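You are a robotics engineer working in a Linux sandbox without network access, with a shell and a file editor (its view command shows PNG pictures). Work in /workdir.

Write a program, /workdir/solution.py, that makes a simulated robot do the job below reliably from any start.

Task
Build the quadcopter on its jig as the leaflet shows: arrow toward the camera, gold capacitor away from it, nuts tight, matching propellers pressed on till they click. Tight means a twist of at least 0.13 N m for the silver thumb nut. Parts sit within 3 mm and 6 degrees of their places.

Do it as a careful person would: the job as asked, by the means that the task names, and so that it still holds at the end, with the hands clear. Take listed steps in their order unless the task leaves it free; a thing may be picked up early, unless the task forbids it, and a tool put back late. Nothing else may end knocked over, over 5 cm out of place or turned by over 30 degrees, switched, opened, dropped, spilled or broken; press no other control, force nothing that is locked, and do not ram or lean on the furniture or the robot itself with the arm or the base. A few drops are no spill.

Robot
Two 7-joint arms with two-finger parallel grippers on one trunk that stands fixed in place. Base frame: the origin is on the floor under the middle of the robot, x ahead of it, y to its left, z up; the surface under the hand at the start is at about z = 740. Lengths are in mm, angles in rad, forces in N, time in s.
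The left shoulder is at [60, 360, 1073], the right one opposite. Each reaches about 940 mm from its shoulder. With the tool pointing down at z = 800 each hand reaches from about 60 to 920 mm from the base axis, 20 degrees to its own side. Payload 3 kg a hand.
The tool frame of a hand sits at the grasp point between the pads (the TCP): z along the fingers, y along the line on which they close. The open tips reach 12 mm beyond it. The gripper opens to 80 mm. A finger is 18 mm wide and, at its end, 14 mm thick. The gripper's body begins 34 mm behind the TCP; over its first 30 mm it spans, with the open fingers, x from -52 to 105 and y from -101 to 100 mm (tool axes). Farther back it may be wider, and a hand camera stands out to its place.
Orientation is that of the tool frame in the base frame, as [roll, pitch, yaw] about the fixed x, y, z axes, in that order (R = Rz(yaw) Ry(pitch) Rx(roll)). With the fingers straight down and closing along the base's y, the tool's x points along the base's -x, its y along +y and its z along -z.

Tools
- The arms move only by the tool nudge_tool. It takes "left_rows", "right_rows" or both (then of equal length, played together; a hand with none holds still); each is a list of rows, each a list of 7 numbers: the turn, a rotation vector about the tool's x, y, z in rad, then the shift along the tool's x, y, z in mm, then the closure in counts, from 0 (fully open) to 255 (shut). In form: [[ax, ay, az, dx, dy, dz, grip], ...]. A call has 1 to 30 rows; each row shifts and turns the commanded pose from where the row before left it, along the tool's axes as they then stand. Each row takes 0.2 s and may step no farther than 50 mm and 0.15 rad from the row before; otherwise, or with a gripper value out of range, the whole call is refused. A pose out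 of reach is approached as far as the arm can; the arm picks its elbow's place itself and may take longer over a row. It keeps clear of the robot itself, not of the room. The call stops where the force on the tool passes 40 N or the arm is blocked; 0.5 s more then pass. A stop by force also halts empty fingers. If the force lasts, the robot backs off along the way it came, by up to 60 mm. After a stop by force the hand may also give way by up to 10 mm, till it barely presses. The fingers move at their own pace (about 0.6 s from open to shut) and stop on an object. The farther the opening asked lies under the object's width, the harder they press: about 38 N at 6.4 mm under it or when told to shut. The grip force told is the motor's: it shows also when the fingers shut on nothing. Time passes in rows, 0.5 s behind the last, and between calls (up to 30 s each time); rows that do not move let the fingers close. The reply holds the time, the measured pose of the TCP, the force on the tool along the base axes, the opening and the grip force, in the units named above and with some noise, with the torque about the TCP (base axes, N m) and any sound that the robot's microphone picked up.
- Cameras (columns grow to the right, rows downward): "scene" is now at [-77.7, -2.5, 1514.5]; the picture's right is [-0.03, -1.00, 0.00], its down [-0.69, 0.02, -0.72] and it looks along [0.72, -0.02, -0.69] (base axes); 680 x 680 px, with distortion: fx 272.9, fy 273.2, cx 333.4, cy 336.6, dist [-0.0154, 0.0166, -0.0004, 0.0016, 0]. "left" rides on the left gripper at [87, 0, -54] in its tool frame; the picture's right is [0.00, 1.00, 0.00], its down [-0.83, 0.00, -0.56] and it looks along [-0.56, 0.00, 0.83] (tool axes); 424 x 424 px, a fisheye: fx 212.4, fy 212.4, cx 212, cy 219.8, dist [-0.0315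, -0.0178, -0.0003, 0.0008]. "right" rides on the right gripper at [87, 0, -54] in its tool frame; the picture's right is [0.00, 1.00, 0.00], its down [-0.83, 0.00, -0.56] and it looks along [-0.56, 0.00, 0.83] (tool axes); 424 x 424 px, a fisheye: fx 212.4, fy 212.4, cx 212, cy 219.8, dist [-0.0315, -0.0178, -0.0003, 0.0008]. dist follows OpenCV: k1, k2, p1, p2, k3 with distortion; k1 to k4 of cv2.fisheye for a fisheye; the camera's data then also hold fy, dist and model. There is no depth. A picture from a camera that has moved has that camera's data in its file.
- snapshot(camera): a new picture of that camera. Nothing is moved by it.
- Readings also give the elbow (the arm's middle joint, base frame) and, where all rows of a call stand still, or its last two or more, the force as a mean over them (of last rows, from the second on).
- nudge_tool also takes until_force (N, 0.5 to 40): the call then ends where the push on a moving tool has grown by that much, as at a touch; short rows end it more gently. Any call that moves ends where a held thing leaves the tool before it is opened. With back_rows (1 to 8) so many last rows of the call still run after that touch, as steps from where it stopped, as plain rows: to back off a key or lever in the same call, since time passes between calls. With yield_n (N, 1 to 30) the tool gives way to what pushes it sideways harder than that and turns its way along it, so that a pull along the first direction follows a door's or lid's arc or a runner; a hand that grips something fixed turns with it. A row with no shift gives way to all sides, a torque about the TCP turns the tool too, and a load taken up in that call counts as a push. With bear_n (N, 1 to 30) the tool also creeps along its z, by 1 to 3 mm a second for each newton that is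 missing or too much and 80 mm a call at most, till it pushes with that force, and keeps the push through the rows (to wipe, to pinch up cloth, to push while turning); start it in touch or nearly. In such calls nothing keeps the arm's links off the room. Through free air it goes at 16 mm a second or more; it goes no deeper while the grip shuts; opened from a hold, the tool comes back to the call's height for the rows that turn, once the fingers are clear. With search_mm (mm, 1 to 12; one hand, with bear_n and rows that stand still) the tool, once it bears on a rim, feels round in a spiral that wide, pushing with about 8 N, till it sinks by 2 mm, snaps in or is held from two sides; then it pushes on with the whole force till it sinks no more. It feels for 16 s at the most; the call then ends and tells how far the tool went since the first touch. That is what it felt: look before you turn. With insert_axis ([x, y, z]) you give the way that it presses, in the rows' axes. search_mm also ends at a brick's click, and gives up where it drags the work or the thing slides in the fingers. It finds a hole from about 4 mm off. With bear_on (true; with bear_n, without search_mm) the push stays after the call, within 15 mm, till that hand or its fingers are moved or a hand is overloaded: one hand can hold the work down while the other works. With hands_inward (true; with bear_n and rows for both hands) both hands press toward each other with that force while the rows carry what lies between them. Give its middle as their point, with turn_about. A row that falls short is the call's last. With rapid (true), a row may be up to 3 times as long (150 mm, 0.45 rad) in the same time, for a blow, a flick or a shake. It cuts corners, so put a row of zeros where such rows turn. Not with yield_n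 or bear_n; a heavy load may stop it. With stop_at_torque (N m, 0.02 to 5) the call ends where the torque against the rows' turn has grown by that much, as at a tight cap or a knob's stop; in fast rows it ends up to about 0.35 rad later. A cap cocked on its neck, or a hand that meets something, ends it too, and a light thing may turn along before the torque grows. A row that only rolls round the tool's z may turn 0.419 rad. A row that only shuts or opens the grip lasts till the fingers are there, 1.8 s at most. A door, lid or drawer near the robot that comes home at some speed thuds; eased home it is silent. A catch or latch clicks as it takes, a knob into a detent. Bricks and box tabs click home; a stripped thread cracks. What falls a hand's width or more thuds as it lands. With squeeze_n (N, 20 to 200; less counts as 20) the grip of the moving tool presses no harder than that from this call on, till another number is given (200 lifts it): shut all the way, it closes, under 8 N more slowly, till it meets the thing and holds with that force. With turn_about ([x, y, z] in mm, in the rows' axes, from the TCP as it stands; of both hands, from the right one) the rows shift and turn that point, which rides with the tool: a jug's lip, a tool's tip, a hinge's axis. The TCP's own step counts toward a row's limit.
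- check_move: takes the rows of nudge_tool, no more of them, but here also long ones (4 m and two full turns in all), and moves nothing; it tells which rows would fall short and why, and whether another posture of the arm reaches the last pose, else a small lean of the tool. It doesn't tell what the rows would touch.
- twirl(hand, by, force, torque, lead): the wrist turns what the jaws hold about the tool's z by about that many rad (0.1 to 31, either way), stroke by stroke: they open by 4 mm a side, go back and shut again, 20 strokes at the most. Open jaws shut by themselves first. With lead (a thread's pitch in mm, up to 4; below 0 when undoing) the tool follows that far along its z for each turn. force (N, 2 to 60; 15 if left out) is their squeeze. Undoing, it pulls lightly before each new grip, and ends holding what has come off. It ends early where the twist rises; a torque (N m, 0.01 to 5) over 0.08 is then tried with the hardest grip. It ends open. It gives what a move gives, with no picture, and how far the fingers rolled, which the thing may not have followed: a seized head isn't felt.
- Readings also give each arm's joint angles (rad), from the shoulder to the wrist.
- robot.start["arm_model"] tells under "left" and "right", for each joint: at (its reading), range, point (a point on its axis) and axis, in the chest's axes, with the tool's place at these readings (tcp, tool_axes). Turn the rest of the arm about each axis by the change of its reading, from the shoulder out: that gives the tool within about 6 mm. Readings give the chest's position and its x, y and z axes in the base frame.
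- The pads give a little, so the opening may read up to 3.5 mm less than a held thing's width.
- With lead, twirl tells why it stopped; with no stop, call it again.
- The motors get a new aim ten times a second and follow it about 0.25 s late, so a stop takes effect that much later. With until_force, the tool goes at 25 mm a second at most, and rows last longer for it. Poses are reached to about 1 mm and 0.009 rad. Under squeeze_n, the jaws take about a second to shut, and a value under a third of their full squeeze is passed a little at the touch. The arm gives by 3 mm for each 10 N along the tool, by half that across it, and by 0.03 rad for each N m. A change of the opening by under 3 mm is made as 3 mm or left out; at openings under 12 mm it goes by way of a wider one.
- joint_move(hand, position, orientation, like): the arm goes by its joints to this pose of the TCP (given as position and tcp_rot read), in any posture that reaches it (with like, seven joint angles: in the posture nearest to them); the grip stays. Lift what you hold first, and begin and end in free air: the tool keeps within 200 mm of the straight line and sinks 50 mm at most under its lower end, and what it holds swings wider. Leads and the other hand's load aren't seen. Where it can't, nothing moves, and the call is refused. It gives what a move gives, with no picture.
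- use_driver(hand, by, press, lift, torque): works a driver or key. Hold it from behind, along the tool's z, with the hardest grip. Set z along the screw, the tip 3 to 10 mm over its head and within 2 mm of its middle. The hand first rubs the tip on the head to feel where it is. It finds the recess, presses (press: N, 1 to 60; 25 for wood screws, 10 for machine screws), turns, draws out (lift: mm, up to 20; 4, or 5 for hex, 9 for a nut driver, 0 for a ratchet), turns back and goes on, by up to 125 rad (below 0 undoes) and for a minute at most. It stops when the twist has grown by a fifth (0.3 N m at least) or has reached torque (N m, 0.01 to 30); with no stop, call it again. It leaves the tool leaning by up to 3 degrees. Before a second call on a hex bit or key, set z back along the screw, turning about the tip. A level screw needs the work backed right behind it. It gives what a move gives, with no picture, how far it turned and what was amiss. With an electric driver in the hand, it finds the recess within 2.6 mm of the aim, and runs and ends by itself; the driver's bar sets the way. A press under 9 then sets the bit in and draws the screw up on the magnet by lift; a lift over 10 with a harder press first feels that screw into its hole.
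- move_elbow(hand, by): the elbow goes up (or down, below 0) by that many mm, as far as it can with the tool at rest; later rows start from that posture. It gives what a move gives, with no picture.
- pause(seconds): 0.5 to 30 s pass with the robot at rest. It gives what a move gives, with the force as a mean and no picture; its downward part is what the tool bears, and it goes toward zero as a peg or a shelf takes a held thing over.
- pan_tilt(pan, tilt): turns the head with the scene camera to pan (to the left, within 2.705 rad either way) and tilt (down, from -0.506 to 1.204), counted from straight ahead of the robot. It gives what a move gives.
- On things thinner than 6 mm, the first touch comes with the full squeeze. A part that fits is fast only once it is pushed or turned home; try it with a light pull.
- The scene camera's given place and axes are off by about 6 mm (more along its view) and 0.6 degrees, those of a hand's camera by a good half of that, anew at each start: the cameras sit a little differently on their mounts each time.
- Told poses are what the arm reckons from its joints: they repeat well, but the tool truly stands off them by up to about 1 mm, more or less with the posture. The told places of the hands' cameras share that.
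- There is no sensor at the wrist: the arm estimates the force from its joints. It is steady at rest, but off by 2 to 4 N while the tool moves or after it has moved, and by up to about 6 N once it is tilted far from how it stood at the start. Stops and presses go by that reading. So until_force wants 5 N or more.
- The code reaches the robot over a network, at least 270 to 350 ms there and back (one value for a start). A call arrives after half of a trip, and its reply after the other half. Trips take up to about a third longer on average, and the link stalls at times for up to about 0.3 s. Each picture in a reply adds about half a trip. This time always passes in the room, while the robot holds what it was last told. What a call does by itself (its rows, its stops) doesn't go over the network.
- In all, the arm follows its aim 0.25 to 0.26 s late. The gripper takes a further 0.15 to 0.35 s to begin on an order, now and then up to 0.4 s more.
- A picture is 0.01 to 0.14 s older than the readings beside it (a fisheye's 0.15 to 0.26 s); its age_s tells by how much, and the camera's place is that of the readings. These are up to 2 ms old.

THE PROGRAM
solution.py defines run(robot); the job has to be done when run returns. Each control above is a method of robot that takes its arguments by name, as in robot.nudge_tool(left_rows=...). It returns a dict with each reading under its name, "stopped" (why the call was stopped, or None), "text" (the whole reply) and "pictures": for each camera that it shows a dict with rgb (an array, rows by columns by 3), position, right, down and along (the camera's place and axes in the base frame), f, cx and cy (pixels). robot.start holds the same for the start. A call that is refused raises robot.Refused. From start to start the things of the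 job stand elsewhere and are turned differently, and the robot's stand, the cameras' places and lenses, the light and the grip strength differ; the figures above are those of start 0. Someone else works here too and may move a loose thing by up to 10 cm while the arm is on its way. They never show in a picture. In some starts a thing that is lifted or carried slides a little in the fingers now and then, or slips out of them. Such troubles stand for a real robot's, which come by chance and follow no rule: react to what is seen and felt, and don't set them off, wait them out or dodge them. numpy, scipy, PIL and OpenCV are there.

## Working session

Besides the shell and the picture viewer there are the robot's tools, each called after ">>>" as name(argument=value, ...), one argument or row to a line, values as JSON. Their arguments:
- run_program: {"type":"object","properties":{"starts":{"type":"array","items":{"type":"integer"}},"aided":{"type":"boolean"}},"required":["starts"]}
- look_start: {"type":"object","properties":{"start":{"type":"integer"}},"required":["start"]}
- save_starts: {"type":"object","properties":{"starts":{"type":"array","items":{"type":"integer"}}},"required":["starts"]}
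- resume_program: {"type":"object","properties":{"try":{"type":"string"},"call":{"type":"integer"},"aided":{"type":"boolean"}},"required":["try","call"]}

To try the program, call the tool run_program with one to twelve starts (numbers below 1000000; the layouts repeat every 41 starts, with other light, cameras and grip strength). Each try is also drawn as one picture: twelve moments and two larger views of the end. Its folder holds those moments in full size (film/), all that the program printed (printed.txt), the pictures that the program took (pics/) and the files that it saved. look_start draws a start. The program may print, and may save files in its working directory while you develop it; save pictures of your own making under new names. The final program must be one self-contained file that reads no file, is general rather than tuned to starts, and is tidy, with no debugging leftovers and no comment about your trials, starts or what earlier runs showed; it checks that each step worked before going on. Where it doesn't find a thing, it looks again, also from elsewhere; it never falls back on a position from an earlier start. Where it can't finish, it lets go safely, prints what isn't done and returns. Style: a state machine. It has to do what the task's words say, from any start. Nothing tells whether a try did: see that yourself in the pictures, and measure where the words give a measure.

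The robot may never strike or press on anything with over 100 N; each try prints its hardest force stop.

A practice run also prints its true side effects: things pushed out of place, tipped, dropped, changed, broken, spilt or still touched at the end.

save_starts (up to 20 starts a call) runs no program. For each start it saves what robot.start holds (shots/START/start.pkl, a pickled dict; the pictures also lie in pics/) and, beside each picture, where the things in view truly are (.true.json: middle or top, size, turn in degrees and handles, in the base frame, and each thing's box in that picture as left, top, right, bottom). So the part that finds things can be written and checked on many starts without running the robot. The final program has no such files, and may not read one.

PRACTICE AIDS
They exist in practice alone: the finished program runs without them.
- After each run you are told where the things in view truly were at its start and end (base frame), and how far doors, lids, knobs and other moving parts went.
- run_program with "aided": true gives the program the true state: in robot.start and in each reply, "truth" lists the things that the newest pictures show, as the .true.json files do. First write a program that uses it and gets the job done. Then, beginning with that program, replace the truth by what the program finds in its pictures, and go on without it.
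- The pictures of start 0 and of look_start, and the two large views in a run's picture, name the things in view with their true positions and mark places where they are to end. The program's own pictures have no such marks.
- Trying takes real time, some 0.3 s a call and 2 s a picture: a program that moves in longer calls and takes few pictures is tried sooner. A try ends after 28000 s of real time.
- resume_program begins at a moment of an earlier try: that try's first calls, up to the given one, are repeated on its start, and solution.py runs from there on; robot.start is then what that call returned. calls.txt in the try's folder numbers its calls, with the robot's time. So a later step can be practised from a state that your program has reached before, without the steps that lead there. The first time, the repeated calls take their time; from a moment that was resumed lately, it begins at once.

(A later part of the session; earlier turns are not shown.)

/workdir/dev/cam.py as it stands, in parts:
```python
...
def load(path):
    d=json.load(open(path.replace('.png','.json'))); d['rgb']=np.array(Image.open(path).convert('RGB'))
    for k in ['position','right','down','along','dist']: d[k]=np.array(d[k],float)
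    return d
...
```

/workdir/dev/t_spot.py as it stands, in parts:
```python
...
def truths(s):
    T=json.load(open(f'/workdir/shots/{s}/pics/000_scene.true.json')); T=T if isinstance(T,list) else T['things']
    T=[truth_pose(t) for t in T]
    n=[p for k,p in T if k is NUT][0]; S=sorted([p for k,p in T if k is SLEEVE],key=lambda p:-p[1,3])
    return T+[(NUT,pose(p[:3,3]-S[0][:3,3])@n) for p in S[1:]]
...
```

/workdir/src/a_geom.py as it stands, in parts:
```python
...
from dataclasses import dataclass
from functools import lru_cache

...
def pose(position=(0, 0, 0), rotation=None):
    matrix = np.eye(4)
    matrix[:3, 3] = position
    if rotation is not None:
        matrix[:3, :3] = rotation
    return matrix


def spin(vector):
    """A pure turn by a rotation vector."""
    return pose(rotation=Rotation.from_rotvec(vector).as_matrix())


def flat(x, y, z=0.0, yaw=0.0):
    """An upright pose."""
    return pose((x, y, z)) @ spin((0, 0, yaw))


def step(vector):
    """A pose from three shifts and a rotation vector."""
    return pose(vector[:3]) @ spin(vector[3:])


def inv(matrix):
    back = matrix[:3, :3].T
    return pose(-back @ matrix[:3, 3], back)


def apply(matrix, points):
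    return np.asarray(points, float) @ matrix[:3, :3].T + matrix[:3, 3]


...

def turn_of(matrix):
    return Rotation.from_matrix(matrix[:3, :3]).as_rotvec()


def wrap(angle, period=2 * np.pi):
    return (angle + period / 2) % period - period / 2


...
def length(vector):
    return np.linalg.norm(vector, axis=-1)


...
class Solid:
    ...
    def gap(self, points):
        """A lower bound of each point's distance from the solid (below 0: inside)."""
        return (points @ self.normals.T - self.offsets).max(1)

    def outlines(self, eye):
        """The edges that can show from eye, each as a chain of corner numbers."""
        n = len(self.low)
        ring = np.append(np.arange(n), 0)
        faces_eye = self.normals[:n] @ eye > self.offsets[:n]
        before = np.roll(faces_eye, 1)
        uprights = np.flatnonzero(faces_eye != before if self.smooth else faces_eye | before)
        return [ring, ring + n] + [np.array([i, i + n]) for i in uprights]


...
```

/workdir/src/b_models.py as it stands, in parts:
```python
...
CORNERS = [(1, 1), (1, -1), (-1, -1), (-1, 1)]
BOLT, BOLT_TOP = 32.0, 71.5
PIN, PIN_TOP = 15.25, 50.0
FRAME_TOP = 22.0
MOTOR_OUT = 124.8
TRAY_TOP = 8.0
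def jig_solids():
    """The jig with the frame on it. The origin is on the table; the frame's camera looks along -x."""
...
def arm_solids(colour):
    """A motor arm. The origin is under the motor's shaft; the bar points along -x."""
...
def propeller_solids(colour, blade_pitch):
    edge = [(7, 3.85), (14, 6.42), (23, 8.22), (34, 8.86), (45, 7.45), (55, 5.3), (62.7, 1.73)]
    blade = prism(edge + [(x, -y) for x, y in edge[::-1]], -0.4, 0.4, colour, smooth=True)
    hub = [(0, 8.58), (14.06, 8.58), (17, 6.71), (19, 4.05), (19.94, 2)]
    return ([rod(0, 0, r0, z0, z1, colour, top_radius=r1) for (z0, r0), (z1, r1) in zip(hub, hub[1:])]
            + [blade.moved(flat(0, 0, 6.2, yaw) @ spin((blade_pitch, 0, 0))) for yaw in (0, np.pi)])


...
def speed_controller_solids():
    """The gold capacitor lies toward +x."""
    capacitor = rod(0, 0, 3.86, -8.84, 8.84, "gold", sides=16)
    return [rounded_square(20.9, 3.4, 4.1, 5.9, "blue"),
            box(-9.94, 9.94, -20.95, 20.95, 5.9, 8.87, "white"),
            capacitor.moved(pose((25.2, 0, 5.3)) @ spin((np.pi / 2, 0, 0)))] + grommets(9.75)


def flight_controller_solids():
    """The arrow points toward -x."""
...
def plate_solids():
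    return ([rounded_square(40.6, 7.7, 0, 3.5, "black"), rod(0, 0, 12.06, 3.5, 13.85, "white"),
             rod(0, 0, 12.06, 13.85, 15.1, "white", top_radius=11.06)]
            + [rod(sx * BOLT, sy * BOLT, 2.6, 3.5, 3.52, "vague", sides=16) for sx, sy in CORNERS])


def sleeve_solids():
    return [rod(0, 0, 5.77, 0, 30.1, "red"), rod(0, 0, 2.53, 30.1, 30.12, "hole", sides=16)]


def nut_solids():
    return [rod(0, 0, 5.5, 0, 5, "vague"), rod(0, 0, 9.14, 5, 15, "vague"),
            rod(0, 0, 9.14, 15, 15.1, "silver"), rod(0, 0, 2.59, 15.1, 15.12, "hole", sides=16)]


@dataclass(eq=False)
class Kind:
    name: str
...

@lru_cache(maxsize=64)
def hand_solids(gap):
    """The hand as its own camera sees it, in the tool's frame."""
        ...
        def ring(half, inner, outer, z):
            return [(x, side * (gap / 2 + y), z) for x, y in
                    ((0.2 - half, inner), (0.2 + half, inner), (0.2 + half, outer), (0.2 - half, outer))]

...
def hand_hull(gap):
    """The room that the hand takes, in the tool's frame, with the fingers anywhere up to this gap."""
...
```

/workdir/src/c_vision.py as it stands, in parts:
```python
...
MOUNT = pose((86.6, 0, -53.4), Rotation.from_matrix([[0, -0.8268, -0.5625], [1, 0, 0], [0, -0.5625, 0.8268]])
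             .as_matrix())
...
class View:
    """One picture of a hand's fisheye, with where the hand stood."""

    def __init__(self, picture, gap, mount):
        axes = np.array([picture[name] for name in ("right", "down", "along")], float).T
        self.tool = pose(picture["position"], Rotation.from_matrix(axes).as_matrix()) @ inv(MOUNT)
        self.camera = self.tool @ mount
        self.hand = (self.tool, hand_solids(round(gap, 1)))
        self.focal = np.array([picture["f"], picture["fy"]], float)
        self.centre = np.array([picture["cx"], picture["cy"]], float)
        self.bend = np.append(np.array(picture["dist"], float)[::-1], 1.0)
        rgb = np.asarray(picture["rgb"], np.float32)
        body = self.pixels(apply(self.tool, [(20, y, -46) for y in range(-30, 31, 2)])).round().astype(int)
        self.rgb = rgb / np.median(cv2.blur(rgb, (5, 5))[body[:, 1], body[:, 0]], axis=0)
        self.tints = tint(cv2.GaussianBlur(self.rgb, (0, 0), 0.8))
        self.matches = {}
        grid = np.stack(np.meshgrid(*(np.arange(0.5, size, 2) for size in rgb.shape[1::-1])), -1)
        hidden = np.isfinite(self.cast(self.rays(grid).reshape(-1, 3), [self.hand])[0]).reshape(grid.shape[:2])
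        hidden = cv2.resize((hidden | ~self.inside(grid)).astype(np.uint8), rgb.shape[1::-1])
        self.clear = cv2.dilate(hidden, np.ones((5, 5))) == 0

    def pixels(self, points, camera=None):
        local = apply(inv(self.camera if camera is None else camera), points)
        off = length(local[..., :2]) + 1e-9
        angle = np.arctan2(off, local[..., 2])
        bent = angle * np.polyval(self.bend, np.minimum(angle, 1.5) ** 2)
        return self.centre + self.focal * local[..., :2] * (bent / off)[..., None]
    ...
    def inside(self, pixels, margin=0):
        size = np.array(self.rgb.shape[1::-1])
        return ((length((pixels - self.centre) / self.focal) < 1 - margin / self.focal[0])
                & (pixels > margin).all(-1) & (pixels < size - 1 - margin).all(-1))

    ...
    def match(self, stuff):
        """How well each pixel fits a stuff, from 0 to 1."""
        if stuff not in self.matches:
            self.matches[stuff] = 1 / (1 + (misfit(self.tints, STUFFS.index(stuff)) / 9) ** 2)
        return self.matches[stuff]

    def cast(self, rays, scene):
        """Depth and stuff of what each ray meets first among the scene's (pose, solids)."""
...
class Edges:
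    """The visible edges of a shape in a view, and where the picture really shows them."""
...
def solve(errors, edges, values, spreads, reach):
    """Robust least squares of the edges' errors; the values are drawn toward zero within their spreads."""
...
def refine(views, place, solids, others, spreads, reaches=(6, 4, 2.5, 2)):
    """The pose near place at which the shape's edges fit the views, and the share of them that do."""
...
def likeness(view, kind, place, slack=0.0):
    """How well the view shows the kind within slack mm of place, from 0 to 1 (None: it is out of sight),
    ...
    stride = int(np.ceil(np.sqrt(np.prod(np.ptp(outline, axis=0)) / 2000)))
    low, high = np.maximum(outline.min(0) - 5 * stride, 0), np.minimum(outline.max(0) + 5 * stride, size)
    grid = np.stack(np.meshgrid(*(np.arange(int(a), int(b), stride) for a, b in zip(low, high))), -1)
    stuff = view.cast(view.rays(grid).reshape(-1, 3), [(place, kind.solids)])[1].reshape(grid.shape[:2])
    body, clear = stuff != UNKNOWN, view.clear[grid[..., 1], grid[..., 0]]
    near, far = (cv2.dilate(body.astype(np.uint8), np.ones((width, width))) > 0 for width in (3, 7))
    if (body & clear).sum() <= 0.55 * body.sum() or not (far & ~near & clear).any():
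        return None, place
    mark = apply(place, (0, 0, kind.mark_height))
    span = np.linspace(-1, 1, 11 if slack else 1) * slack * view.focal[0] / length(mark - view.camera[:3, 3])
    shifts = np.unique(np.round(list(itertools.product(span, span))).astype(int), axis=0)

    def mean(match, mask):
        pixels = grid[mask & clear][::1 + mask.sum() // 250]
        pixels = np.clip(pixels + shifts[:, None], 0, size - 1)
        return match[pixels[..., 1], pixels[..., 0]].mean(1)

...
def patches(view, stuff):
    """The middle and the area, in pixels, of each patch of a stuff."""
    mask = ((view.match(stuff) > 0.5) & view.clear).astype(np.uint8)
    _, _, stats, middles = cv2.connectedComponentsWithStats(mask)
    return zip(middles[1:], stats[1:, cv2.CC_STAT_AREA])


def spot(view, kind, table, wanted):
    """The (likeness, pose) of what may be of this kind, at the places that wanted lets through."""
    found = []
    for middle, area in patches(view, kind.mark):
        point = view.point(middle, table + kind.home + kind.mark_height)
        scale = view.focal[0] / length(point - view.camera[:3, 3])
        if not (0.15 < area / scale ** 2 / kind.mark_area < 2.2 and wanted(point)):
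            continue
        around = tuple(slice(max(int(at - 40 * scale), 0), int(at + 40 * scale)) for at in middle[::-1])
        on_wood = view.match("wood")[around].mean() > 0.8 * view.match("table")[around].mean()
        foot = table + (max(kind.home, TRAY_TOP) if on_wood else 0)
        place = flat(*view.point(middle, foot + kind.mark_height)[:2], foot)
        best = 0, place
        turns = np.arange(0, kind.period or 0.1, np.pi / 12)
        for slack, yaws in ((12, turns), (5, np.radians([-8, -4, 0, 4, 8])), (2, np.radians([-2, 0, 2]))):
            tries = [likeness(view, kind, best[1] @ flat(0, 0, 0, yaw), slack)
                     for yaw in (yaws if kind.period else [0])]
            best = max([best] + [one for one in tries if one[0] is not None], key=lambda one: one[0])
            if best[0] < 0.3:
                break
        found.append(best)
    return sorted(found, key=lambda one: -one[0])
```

View /tmp/m.png

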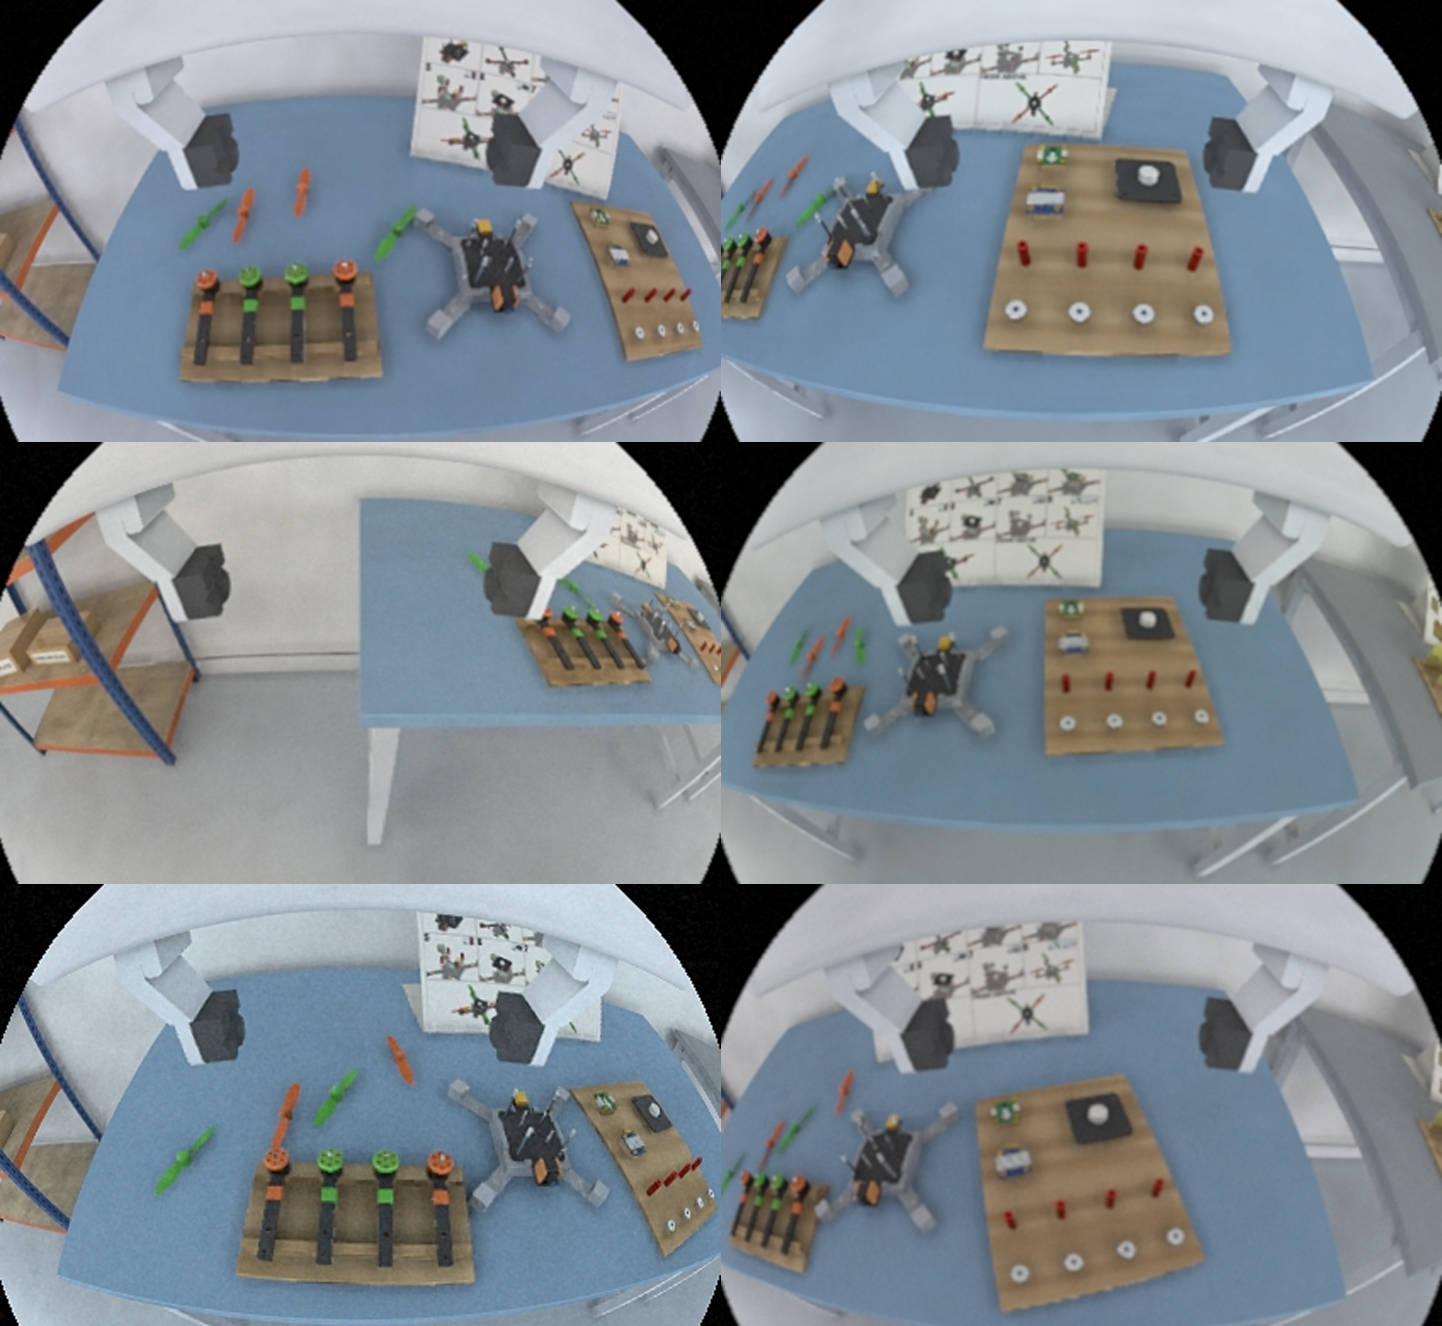

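```bash
cd /workdir; python3 - <<'E'
p='/workdir/src/b_models.py'
s=open(p).read()
a=s.index('@dataclass(eq=False)\nclass Kind'); b=s.index('@lru_cache(maxsize=64)\ndef hand_solids')
s=s[:a]+'''@dataclass(frozen=True)
class Mark:
    """The patch of colour by which a kind of part is spotted."""
    stuff: str
    point: tuple
    area: float


@dataclass(eq=False)
class Kind:
    name: str
    solids: list
    mark: Mark
    period: float               # the turn after which it looks the same (0: it is round)
    home: float = 0             # how high over the table it is laid out
    width: float = 0            # between the fingers
    depths: tuple = ()          # how high over its foot the finger tips may end
    holds: tuple = (0,)         # where along its x it may be gripped
    headings: tuple = (0,)      # how the hand may be turned against it, in degrees
    lean: float = 22            # how far the hand may lean while it fits the part, in degrees

    @cached_property
    def frame(self):
        """Points along all its edges."""
        return np.vstack([solid.wires() for solid in self.solids])

    def turns(self):
        """The turns that leave it as it is."""
        return np.arange(0, 2 * np.pi - 0.01, self.period or np.pi / 12)


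def motor_arm(colour):
    return Kind(f"{colour} motor arm", arm_solids(colour), Mark(colour, (-35, 0, 6), 290), 2 * np.pi, home=22,
                width=15, depths=(-3, 0.8), holds=(-48, -54, -42), headings=(0, 180))


def propeller(colour, blade_pitch):
    return Kind(f"{colour} propeller", propeller_solids(colour, blade_pitch), Mark(colour, (0, 0, 9), 1600), np.pi,
                width=17.2, depths=(3,), headings=(0, 12, -12, 22, -22))


JIG = Kind("jig", jig_solids(), Mark("gold", (63, 0, 28), 400), 2 * np.pi)
ARMS = {colour: motor_arm(colour) for colour in ("green", "orange")}
PROPELLERS = {"green": propeller("green", -0.33), "orange": propeller("orange", 0.33)}
SPEED_CONTROLLER = Kind("speed controller", speed_controller_solids(), Mark("white", (0, 0, 9), 800), 2 * np.pi,
                        home=18, width=41.8, depths=(1.5,), headings=(0, 180))
FLIGHT_CONTROLLER = Kind("flight controller", flight_controller_solids(), Mark("board", (0, 0, 6), 800), 2 * np.pi,
                         home=18, width=39, depths=(1.5,), holds=(0, -5, 5), headings=(0, 180))
SLEEVE = Kind("red sleeve", sleeve_solids(), Mark("red", (0, 0, 16), 280), 0,
              home=TRAY_TOP, width=11.5, depths=(14,))
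PLATE = Kind("top plate", plate_solids(), Mark("white", (0, 0, 12), 520), np.pi / 2,
             home=18, width=24.1, depths=(4.8,), headings=(0, 20, -20, 45))
NUT = Kind("thumb nut", nut_solids(), Mark("silver", (0, 0, 13), 300), 0,
           home=TRAY_TOP, width=18.3, depths=(5.5,), lean=0)
KINDS = [*ARMS.values(), *PROPELLERS.values(), SPEED_CONTROLLER, FLIGHT_CONTROLLER, SLEEVE, PLATE, NUT]


@dataclass(eq=False)
class Thing:
    kind: Kind
    place: np.ndarray


@dataclass(eq=False)
class Step:
    """A part to fit: where its foot ends on the jig, and how far the posts that take it stand out there."""
    name: str
    kind: Kind
    seat: np.ndarray
    post: float
    base: "Step" = None         # the step whose part carries this one, where the jig doesn't
    part: Thing = None          # the part, once it sits there


def leaflet():
    """The steps of the leaflet, in its order."""
    arms, sleeves, nuts, propellers = [], [], [], []
    arm_top = FRAME_TOP + 6
    for (sx, sy), corner in zip(CORNERS, ("far left", "far right", "near right", "near left")):
        colour = "green" if sx == sy else "orange"
        seat = flat(0, 0, FRAME_TOP, np.arctan2(sy, sx)) @ flat(MOTOR_OUT, 0)
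        arms.append(Step(f"{corner} motor arm", ARMS[colour], seat, BOLT_TOP - FRAME_TOP))
        sleeves.append(Step(f"{corner} sleeve", SLEEVE, flat(sx * BOLT, sy * BOLT, arm_top), BOLT_TOP - arm_top))
        nuts.append(Step(f"{corner} nut", NUT, flat(sx * BOLT, sy * BOLT, arm_top + 33.5), BOLT_TOP - arm_top - 33.5))
        propellers.append(Step(f"{corner} propeller", PROPELLERS[colour], flat(0, 0, 24), 9, base=arms[-1]))
    boards = [Step(kind.name, kind, flat(0, 0, foot), PIN_TOP - foot)
              for kind, foot in ((SPEED_CONTROLLER, arm_top), (FLIGHT_CONTROLLER, arm_top + 9.6))]
    plate = Step(PLATE.name, PLATE, flat(0, 0, arm_top + 30), BOLT_TOP - arm_top - 30)
    return arms + boards + sleeves + [plate] + nuts + propellers


'''+s[b:]
open(p,'w').write(s)

p='/workdir/src/a_geom.py'
s=open(p).read()
s=s.replace("from functools import lru_cache","from functools import cached_property, lru_cache")
s=s.replace('''def inv(matrix):''','''def step_of(matrix):
    return np.append(matrix[:3, 3], Rotation.from_matrix(matrix[:3, :3]).as_rotvec())


def inv(matrix):''')
s=s.replace('''def turn_of(matrix):
    return Rotation.from_matrix(matrix[:3, :3]).as_rotvec()


''','')
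s=s.replace('''    def outlines(self, eye):''','''    def wires(self):
        """Points along its edges, at most 4 mm apart."""
        n = len(self.low)
        every = max(n // 8, 1)
        pairs = [(ring[i], ring[(i + every) % n]) for ring in (self.low, self.high) for i in range(0, n, every)]
        pairs += list(zip(self.low[::every], self.high[::every]))
        return np.vstack([np.linspace(a, b, int(length(b - a) / 4) + 1, endpoint=False) for a, b in pairs])

    def outlines(self, eye):''')
open(p,'w').write(s)

p='/workdir/src/c_vision.py'
s=open(p).read()
s=s.replace("def __init__(self, picture, gap, mount):","def __init__(self, picture, gap, mount, fixed=()):")
s=s.replace('''        self.matches = {}
        grid = np.stack(np.meshgrid(*(np.arange(0.5, size, 2) for size in rgb.shape[1::-1])), -1)
        hidden = np.isfinite(self.cast(self.rays(grid).reshape(-1, 3), [self.hand])[0]).reshape(grid.shape[:2])
        hidden = cv2.resize((hidden | ~self.inside(grid)).astype(np.uint8), rgb.shape[1::-1])
        self.clear = cv2.dilate(hidden, np.ones((5, 5))) == 0
''','''        self.matches = {}
        self.fixed = list(fixed)

    @cached_property
    def clear(self):
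        """The pixels that show neither the hand nor the fixed things."""
        grid = np.stack(np.meshgrid(*(np.arange(0.5, size, 2) for size in self.rgb.shape[1::-1])), -1)
        depth = self.cast(self.rays(grid).reshape(-1, 3), [self.hand] + self.fixed)[0].reshape(grid.shape[:2])
        hidden = cv2.resize((np.isfinite(depth) | ~self.inside(grid)).astype(np.uint8), self.rgb.shape[1::-1])
        return cv2.dilate(hidden, np.ones((5, 5))) == 0
''')
s=s.replace("mark = apply(place, (0, 0, kind.mark_height))","mark = apply(place, kind.mark.point)")
a=s.index('def spot(')
s=s[:a]+'''def spot(view, kind, table, wanted):
    """The (likeness, pose) of what may be of this kind, at the places that wanted lets through."""
    found, mark = [], np.array(kind.mark.point)
    for middle, area in patches(view, kind.mark.stuff):
        point = view.point(middle, table + kind.home + mark[2])
        scale = view.focal[0] / length(point - view.camera[:3, 3])
        if not (0.2 < area / scale ** 2 / kind.mark.area < 2.2 and wanted(point)):
            continue
        around = tuple(slice(max(int(at - 35 * scale), 0), int(at + 35 * scale)) for at in middle[::-1])
        wood, bare = ((view.match(stuff)[around] > 0.5).sum() for stuff in ("wood", "table"))
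        foot = max(kind.home, TRAY_TOP) if wood > (0.6 if kind.home else 2) * bare else 0
        best = 0, pose(view.point(middle, table + foot + mark[2]) - mark)
        turns = np.arange(0, kind.period or 0.1, np.pi / 12)
        for slack, yaws in ((12, turns), (5, np.radians([-8, -4, 0, 4, 8])), (2, np.radians([-2, 0, 2]))):
            tries = [likeness(view, kind, best[1] @ flat(*mark, yaw) @ pose(-mark), slack)
                     for yaw in (yaws if kind.period else [0])]
            best = max([best] + [one for one in tries if one[0] is not None], key=lambda one: one[0])
            if best[0] < 0.3:
                break
        found.append(best)
    return sorted(found, key=lambda one: -one[0])


def crossing(views, points):
    """The point nearest to the views' rays through these points."""
    eyes = np.array([view.camera[:3, 3] for view in views])
    rays = (points - eyes) / length(points - eyes)[:, None]
    across = np.eye(3) - rays[:, :, None] * rays[:, None]
    return np.linalg.solve(across.sum(0), (across @ eyes[..., None]).sum(0))[:, 0]


def calibrate(views, jig):
    """How the camera sits on the hand, and where the jig stands, from views of the jig and the fingers."""
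    seen = []
    for view in views:
        rough = likeness(view, JIG, jig, slack=14)[1]
        place, agreed = refine([view], rough, JIG.solids, [], [6, 6, 6, 0.03, 0.03, 0.05], (9, 6, 4, 2.5))
        if agreed > 0.45:
            seen.append(Edges(view, place, JIG.solids, [view.hand], 2))
    if len(seen) < 4:
        return None
    values = np.zeros(10 + 3 * len(seen))
    spreads = np.array([4] * 3 + [0.01] * 3 + [10, 10, 1, 0.1] + [0.3] * 3 * len(seen))
    fingers = []

    def errors(now):
        mount, place = MOUNT @ step(now[:6]), jig @ flat(*now[6:10])
        return np.concatenate(
            [edge.errors(place, pose(shift) @ edge.view.tool @ mount)
             for edge, shift in zip(seen, now[10:].reshape(-1, 3))]
            + [edge.errors(np.eye(4), mount) for edge in fingers])

    for reach in (40, 15, 5, 5, 3, 2):
        values, agreed = solve(errors, seen + fingers, values, spreads, reach)
        for view in views:
            view.camera = view.tool @ MOUNT @ step(values[:6])
        if reach <= 5:
            fingers = [Edges(edge.view, *edge.view.hand, [], reach) for edge in seen[:3]]
    return (MOUNT @ step(values[:6]), jig @ flat(*values[6:10])) if agreed > 0.5 else None


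class Ground:
    """A map of the table's plane: where it is bare, where wood lies and where the leaflet stands."""

    CELL = 5.0

    def __init__(self, height):
        cells = np.meshgrid(np.arange(450, 1200, self.CELL), np.arange(-700, 700, self.CELL), [height], indexing="ij")
        self.points = np.stack(cells, -1)[:, :, 0]
        self.shares = {stuff: np.zeros(self.points.shape[:2]) for stuff in ("table", "wood", "paper")}
        self.range = np.full(self.points.shape[:2], 520.0)

    def add(self, view):
        """Take over the cells that this view shows about as closely as any before."""
        pixels, far = view.pixels(self.points), length(self.points - view.camera[:3, 3])
        columns, rows = np.moveaxis(np.clip(pixels.round().astype(int), 0, len(view.clear) - 1), -1, 0)
        better = view.inside(pixels) & view.clear[rows, columns] & (far < self.range + 30)
        self.range[better] = far[better]
        for stuff, share in self.shares.items():
            share[better] = view.match(stuff)[rows, columns][better]

    def _areas(self, stuff, gaps, least):
        mask = cv2.morphologyEx((self.shares[stuff] > 0.5).astype(np.uint8), cv2.MORPH_CLOSE, np.ones((gaps, gaps)))
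        return cv2.morphologyEx(mask, cv2.MORPH_OPEN, np.ones((least, least))) > 0

    def bare(self, points, margin):
        room = cv2.distanceTransform(self._areas("table", 3, 3).astype(np.uint8), cv2.DIST_L2, 3) * self.CELL
        cells = np.round((points - self.points[0, 0])[:, :2] / self.CELL).astype(int)
        return room[tuple(np.clip(cells, 0, np.array(room.shape) - 1).T)].min() > margin

    def wood(self):
        """Points on top of the tray and the rack's board."""
        return self.points[self._areas("wood", 3, 3)] + (0, 0, TRAY_TOP + 2)

    def leaflet(self, behind):
        """Points on the face of the leaflet, which leans back."""
        paper = self._areas("paper", 5, 9) & (self.points[..., 0] > behind)
        foot = self.points[paper & (paper.cumsum(0) == 1)]
        return (foot[:, None] + np.arange(0, 300, 8)[:, None] * (0.25, 0, 1)).reshape(-1, 3)


'''
s=s.replace("+ [edge.errors(np.eye(4), mount) for edge in fingers])","+ [edge.errors(np.eye(4), mount) for edge in fingers])")
open(p,'w').write(s)
E
cat > src/d_hand.py <<'E'
# ---------------------------------------------------------------- moving

ARM_LENGTH, WRIST_BACK, WRIST_OUT = 719.0, 207.0, 88.0
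TWIST_RANGE = np.radians([-203, 105])
PLAY = np.array([0.55] * 3 + [0.005] * 3)       # how far the tool may rest from its commanded pose
SHUT, OPEN = 0.0, 80.0


def tool_pose(position, heading, lean=0.0):
    """Fingers down and the camera looking along heading; lean swings the finger tips that way."""
    return flat(*position, heading) @ spin((0, np.pi - lean, 0))


def looking_at(target, heading, lean, distance):
    """The tool's pose from which its camera has the target in view, clear of the fingers."""
    sight = np.array([-np.sin(0.42), 0, np.cos(0.42)])
    return tool_pose(target, heading, lean) @ pose(-distance * sight - MOUNT[:3, 3])


def heading_of(tool):
    return float(np.arctan2(-tool[0, 1], tool[1, 1]))


class Hand:
    """One arm with its gripper and camera."""

    def __init__(self, robot, side):
        self.robot, self.side = robot, side
        self.sign = 1 if side == "left" else -1
        self.shoulder = np.add(robot.start["chest position"], robot.start["arm_model"][side]["point"][0])
        self.mount = MOUNT
        self.opening = OPEN
        self.aim = np.eye(4)
        self._read(robot.start)
        self.aim = self.tool

    def _read(self, reply):
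        turn = Rotation.from_euler("xyz", reply[f"{self.side}_tcp_rot"]).as_matrix()
        self.tool = pose(reply[f"{self.side}_position"], turn)
        self.gap = reply[f"{self.side}_finger_gap"]
        self.force = np.array(reply[f"{self.side}_force"])
        self.aim = self.tool @ step(np.clip(step_of(inv(self.tool) @ self.aim), -PLAY, PLAY))
        return reply

    def twist(self, tool):
        """The last joint's angle with the tool at this pose."""
        x, y, _ = apply(inv(tool), self.shoulder)
        middle = TWIST_RANGE.mean()
        return wrap(np.arctan2(self.sign * y, x) - middle) + middle

    def spare_reach(self, tool):
        """How many mm the arm could still stretch at this pose (below 0: it doesn't get there)."""
        if not TWIST_RANGE[0] < self.twist(tool) < TWIST_RANGE[1]:
            return -np.inf
        x, y, z = apply(inv(tool), self.shoulder)
        return ARM_LENGTH - np.hypot(np.hypot(x, y) - WRIST_OUT, z + WRIST_BACK)

    def _parts(self, tool):
        """A pose as position, heading and tilt, with the heading counted the way the wrist can turn."""
        x, y, _ = tool[:3, 3] - self.shoulder
        about = np.arctan2(y, x) + self.sign * self.twist(tool)
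        heading = about + wrap(heading_of(tool) - about)
        return np.concatenate([tool[:3, 3], [heading], step_of(inv(tool_pose((0, 0, 0), heading)) @ tool)[3:]])

    def _play(self, poses, **options):
        """Send the rows that lead through these poses."""
        grip = round(255 * (1 - self.opening / OPEN))
        for first in range(0, len(poses), 30):
            chain = [self.aim] + poses[first:first + 30]
            rows = [[*map(float, np.roll(step_of(inv(a) @ b), 3)), grip] for a, b in zip(chain, chain[1:])]
            self.aim = chain[-1]
            reply = self._read(self.robot.nudge_tool(**{f"{self.side}_rows": rows}, **options))
            if reply["stopped"]:
                break
        return reply

    def move(self, *goals, pace=40.0, **options):
        """Go straight from goal to goal, at most pace mm a row."""
        poses, start = [], self._parts(self.aim)
        for goal in goals:
            end = self._parts(goal)
            turn = abs(end[3] - start[3]) + length(end[4:] - start[4:])
            rows = int(max(length(end[:3] - start[:3]) / pace, turn / 0.125)) + 1
            poses += [tool_pose(part[:3], part[3]) @ spin(part[4:]) for part in np.linspace(start, end, rows + 1)[1:]]
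            start = end
        return self._play(poses, **options)

    def stay(self, rows=1, **options):
        return self._play([self.aim] * rows, **options)

    def off(self, goal):
        """How far the tool is from a pose, in units of its play."""
        return np.abs(step_of(inv(self.tool) @ goal) / PLAY).max()

    def settle(self, goal):
        """Take up what is left of the way to the goal; tells whether the tool is there."""
        for _ in range(3):
            if self.off(goal) < 1.15:
                break
            self.move(goal)
        return self.off(goal) < 3

    def travel(self, goal, height):
        """Go up to that height, across on the robot's side of the work, and down to the goal."""
        def over(tool, radius=np.inf):
            out = tool[:2, 3] - self.shoulder[:2]
            spot = self.shoulder[:2] + out * min(1, radius / length(out))
            return pose((*spot, max(height, tool[2, 3])), tool[:3, :3])

        way = [over(self.aim), over(goal), goal]
        if abs(self._parts(goal)[3] - self._parts(self.aim)[3]) > 0.3 or length((goal - self.aim)[:2, 3]) > 120:
            way[1:1] = [over(self.aim, 730), over(goal, 730)]
        return not self.move(*way)["stopped"] and self.settle(goal)

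    def set_fingers(self, opening):
        self.opening = opening
        return self.stay(2)

    def twirl(self, **options):
        reply = self._read(self.robot.twirl(hand=self.side, **options))
        self.opening = self.gap
        return reply

    def look(self, fixed=()):
        picture = self.robot.snapshot(camera=self.side)["pictures"][self.side]
        return View(picture, self.gap, self.mount, fixed)


E
cat > src/e_plan.py <<'E'
# ---------------------------------------------------------------- choosing a grip

FINGER_ROOM = 13.0      # how much wider than a part the fingers open
LEANS = (0, 4, -4, 8, -8, 12, -12, 16, -16, 21, -21, 26, -26, 31, -31, 36, -36, 40, -40)


@dataclass(eq=False)
class Grip:
    """A way to hold a kind of part: the tool's pose in the part's frame."""
    tool: np.ndarray
    lean: float
    depth: float
    cost: float


@dataclass(eq=False)
class Move:
    """A hand takes a part by a grip and sets it down elsewhere; the turns choose among its like sides."""
    hand: Hand
    grip: Grip
    pick_turn: float
    put_turn: float
    cost: float
    rest: np.ndarray = None     # where on the table it is set down, if not on its seat


@lru_cache(maxsize=None)
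def grips(kind):
    found = []
    for depth, hold, heading, lean in itertools.product(kind.depths, kind.holds, kind.headings, LEANS):
        angle = np.radians(lean)
        tips = (hold, 0, depth + 9 * abs(np.sin(angle)) + 4 * np.cos(angle))
        cost = (abs(lean) / 6 + (lean / 20) ** 2 + abs(wrap(heading, 180)) / 15
                + 0.7 * kind.depths.index(depth) + 0.5 * kind.holds.index(hold))
        found.append(Grip(tool_pose(tips, np.radians(heading), angle) @ pose((0, 0, -8)), abs(lean), depth, cost))
    return sorted(found, key=lambda grip: grip.cost)


def clearance(tool, gap, points, table):
    """The least distance of the hand from the points, and of all but its finger tips from the table."""
    local, least = apply(inv(tool), points), 30.0
    for solid in hand_hull(gap):
        near = local[length(local - solid.middle) < solid.radius + least]
        least = min(least, solid.gap(near).min(initial=least))
        if solid.stuff != "pad":
            least = min(least, apply(tool, solid.corners)[:, 2].min() - table)
    return least


def stances(hand, grip, kind, place, points, table):
    """The (cost, turn) of the best way to have a part at this place in this grip (inf: there is none)."""
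    if place[2, 3] + grip.depth < table + 0.3:
        return np.inf, 0
    options = []
    for turn in kind.turns():
        tool = place @ flat(0, 0, 0, turn) @ grip.tool
        spare, twist = hand.spare_reach(tool), hand.twist(tool)
        if spare > 2.5 and hand.sign * tool[1, 3] > -280:
            cramped = max(0, twist - TWIST_RANGE[1] + 0.4, TWIST_RANGE[0] + 0.3 - twist)
            options.append((30 / spare + 0.35 * abs(twist) + 3 * cramped, turn, tool))
    best = np.inf, 0
    for cost, turn, tool in sorted(options, key=lambda option: option[0]):
        if cost < best[0]:
            room = clearance(tool, round(kind.width + FINGER_ROOM), points, table)
            if room > 0.8:
                best = min(best, (cost + max(0, 4 / room - 0.5), turn))
    return best


def plan(hands, kind, source, target, points, table, rests):
    """The next move of a part from source to target: straight there, or to one of the rests on the table."""
    def rate(place, choices):
        near = points[(length(points[:, :2] - place[:2, 3]) < 270) & (points[:, 2] > place[2, 3] - 12)]
        rated = {choice: stances(*choice, kind, place, near, table) for choice in choices}
        return {choice: stance for choice, stance in rated.items() if stance[0] < np.inf}

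    def link(picks, puts, rest=None):
        moves = [Move(hand, grip, picks[hand, grip][1], turn, grip.cost + picks[hand, grip][0] + cost, rest)
                 for (hand, grip), (cost, turn) in puts.items() if (hand, grip) in picks]
        return min(moves, key=lambda move: move.cost, default=None)

    def cheapest(rated):
        shallow = [(hand, grip) for hand, grip in rated if grip.depth > 0]
        return sorted(shallow, key=lambda choice: choice[1].cost + rated[choice][0])[:6]

    choices = list(itertools.product(hands, grips(kind)))
    picks = rate(source, choices)
    puts = rate(target, [(hand, grip) for hand, grip in choices if grip.lean <= kind.lean])
    best = link(picks, puts)
    for extra, rest in rests if best is None or best.cost > 9 else []:
        first = link(picks, rate(rest, cheapest(picks)), rest)
        second = link(rate(rest, cheapest(puts)), puts)
        if first and second:
            first.cost += second.cost + extra
            best = first if best is None or first.cost < best.cost else best
    return best


E
cat > dev/t_plan.py <<'E'
from t_spot import *
class FakeRobot:
    def __init__(s,st): s.start=st
for s in range(int(sys.argv[1]),int(sys.argv[2])):
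    st=pickle.load(open(f'/workdir/shots/{s}/start.pkl','rb')); t0=time.time()
    hands=[Hand(FakeRobot(st),h) for h in ('left','right')]
    loose=[Thing(k,p) for k,p in truths(s)]; jig=flat(750,0,740); fixed=[Thing(JIG,jig)]
    G=Ground(740)
    for h in ('left','right'): G.add(View(st['pictures'][h],80,MOUNT,[(jig,JIG.solids)]))
    leaf=G.leaflet(870); out=[]
    for stp in leaflet():
        seat=(stp.base.part.place if stp.base else jig)@stp.seat
        c=[t for t in loose if t.kind is stp.kind]
        if not c: out.append('missing'); continue
        th=min(c,key=lambda t:length(t.place[:2,3]-seat[:2,3])); loose.remove(th); txt=''
        for leg in range(3):
            pts=np.vstack([apply(t.place,t.kind.frame) for t in loose+fixed]+[leaf,G.wood()])
            rests=[(1+abs(y)/60+abs(x-600)/40,flat(x,y,740,yaw)@pose(-th.kind.frame.mean(0)*(1,1,0))) for x in (590,615) for y in (0,-50,50) for yaw in np.arange(0,th.kind.period or .1,np.pi/4)]
            rests=[r for r in rests if G.bare(apply(r[1],th.kind.frame),10)]
            m=plan(hands,th.kind,th.place,seat,pts,740,rests)
            if m is None: txt+=' NONE'; break
            txt+=f'{m.hand.side[0]}{m.grip.lean}:{m.cost:.0f}'
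            if m.rest is None: break
            txt+='>'; th.place=m.rest
        th.place=seat; stp.part=th; fixed.append(th); out.append(txt)
    print(s,round(leaf[:,0].min()),' '.join(out),f'{time.time()-t0:.0f}s',flush=True)
E
cd dev; export OMP_NUM_THREADS=1; (timeout 550 python3 t_plan.py 0 6 > /tmp/a.txt 2>&1 &  timeout 550 python3 t_plan.py 20 26 > /tmp/b.txt 2>&1; wait); cat /tmp/a.txt /tmp/b.txt
```

```text
Traceback (most recent call last):
  File "/workdir/dev/t_plan.py", line 26, in <module>
    print(s,round(leaf[:,0].min()),' '.join(out),f'{time.time()-t0:.0f}s',flush=True)
                  ~~~~~~~~~~~~~^^
ValueError: zero-size array to reduction operation minimum which has no identity
Traceback (most recent call last):
  File "/workdir/dev/t_plan.py", line 26, in <module>
    print(s,round(leaf[:,0].min()),' '.join(out),f'{time.time()-t0:.0f}s',flush=True)
                  ~~~~~~~~~~~~~^^
ValueError: zero-size array to reduction operation minimum which has no identity
```

```bash
cd /workdir/dev; export OMP_NUM_THREADS=1; sed -i 's/leaf=G.leaflet(870); out=\[\]/leaf=np.array([(900+z*.25,y,740+z) for y in range(-60,100,5) for z in range(0,300,8)]); out=[]/' t_plan.py; (timeout 550 python3 t_plan.py 0 5 > /tmp/a.txt 2>&1 &  timeout 550 python3 t_plan.py 20 25 > /tmp/b.txt 2>&1; wait); cat /tmp/a.txt /tmp/b.txt
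```

```text
0 900 l12:8 r12:10 l0:3 l0:3 r4:5 r26:13>l0:3  NONE  NONE  NONE  NONE r4:3  NONE  NONE  NONE  NONE  NONE  NONE  NONE  NONE 10s
1 900 l12:8 r12:9 l0:3 l0:3 r0:4 r21:8  NONE  NONE  NONE  NONE r8:3  NONE  NONE  NONE  NONE  NONE  NONE  NONE  NONE 10s
2 900 l12:8 r12:10 l0:3 l0:3 r0:4 r4:5  NONE  NONE  NONE  NONE r0:2  NONE  NONE  NONE  NONE  NONE  NONE  NONE  NONE 9s
3 900 l12:8 r12:10 l0:3 l0:3 r0:4 r4:5  NONE  NONE  NONE  NONE r0:2  NONE  NONE  NONE  NONE  NONE  NONE  NONE  NONE 10s
4 900 l12:8 r12:9 l0:3 l0:3 r0:5 r21:10  NONE  NONE  NONE  NONE r4:3  NONE  NONE  NONE  NONE  NONE  NONE  NONE  NONE 10s
20 900 l12:8 l0:11>r12:8 l0:3 l0:3 r0:4 r12:6  NONE  NONE  NONE  NONE r0:2  NONE  NONE  NONE  NONE  NONE  NONE  NONE  NONE 9s
21 900 l12:8 r12:11 l0:3 l0:3 r0:4 r16:7  NONE  NONE  NONE  NONE r8:3  NONE  NONE  NONE  NONE  NONE  NONE  NONE  NONE 9s
22 900 l12:8 r12:9 l0:3 l0:3 r0:5 r26:13>r0:3  NONE  NONE  NONE  NONE r0:2  NONE  NONE  NONE  NONE  NONE  NONE  NONE  NONE 11s
23 900 l12:8 r12:10 l0:3 l0:3 r0:4 r8:5  NONE  NONE  NONE  NONE r0:2  NONE  NONE  NONE  NONE  NONE  NONE  NONE  NONE 9s
24 900 l12:8 l0:11>r12:8 l0:3 l0:3 r0:4 r21:9  NONE  NONE  NONE  NONE r8:4  NONE  NONE  NONE  NONE  NONE  NONE  NONE  NONE 9s
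```

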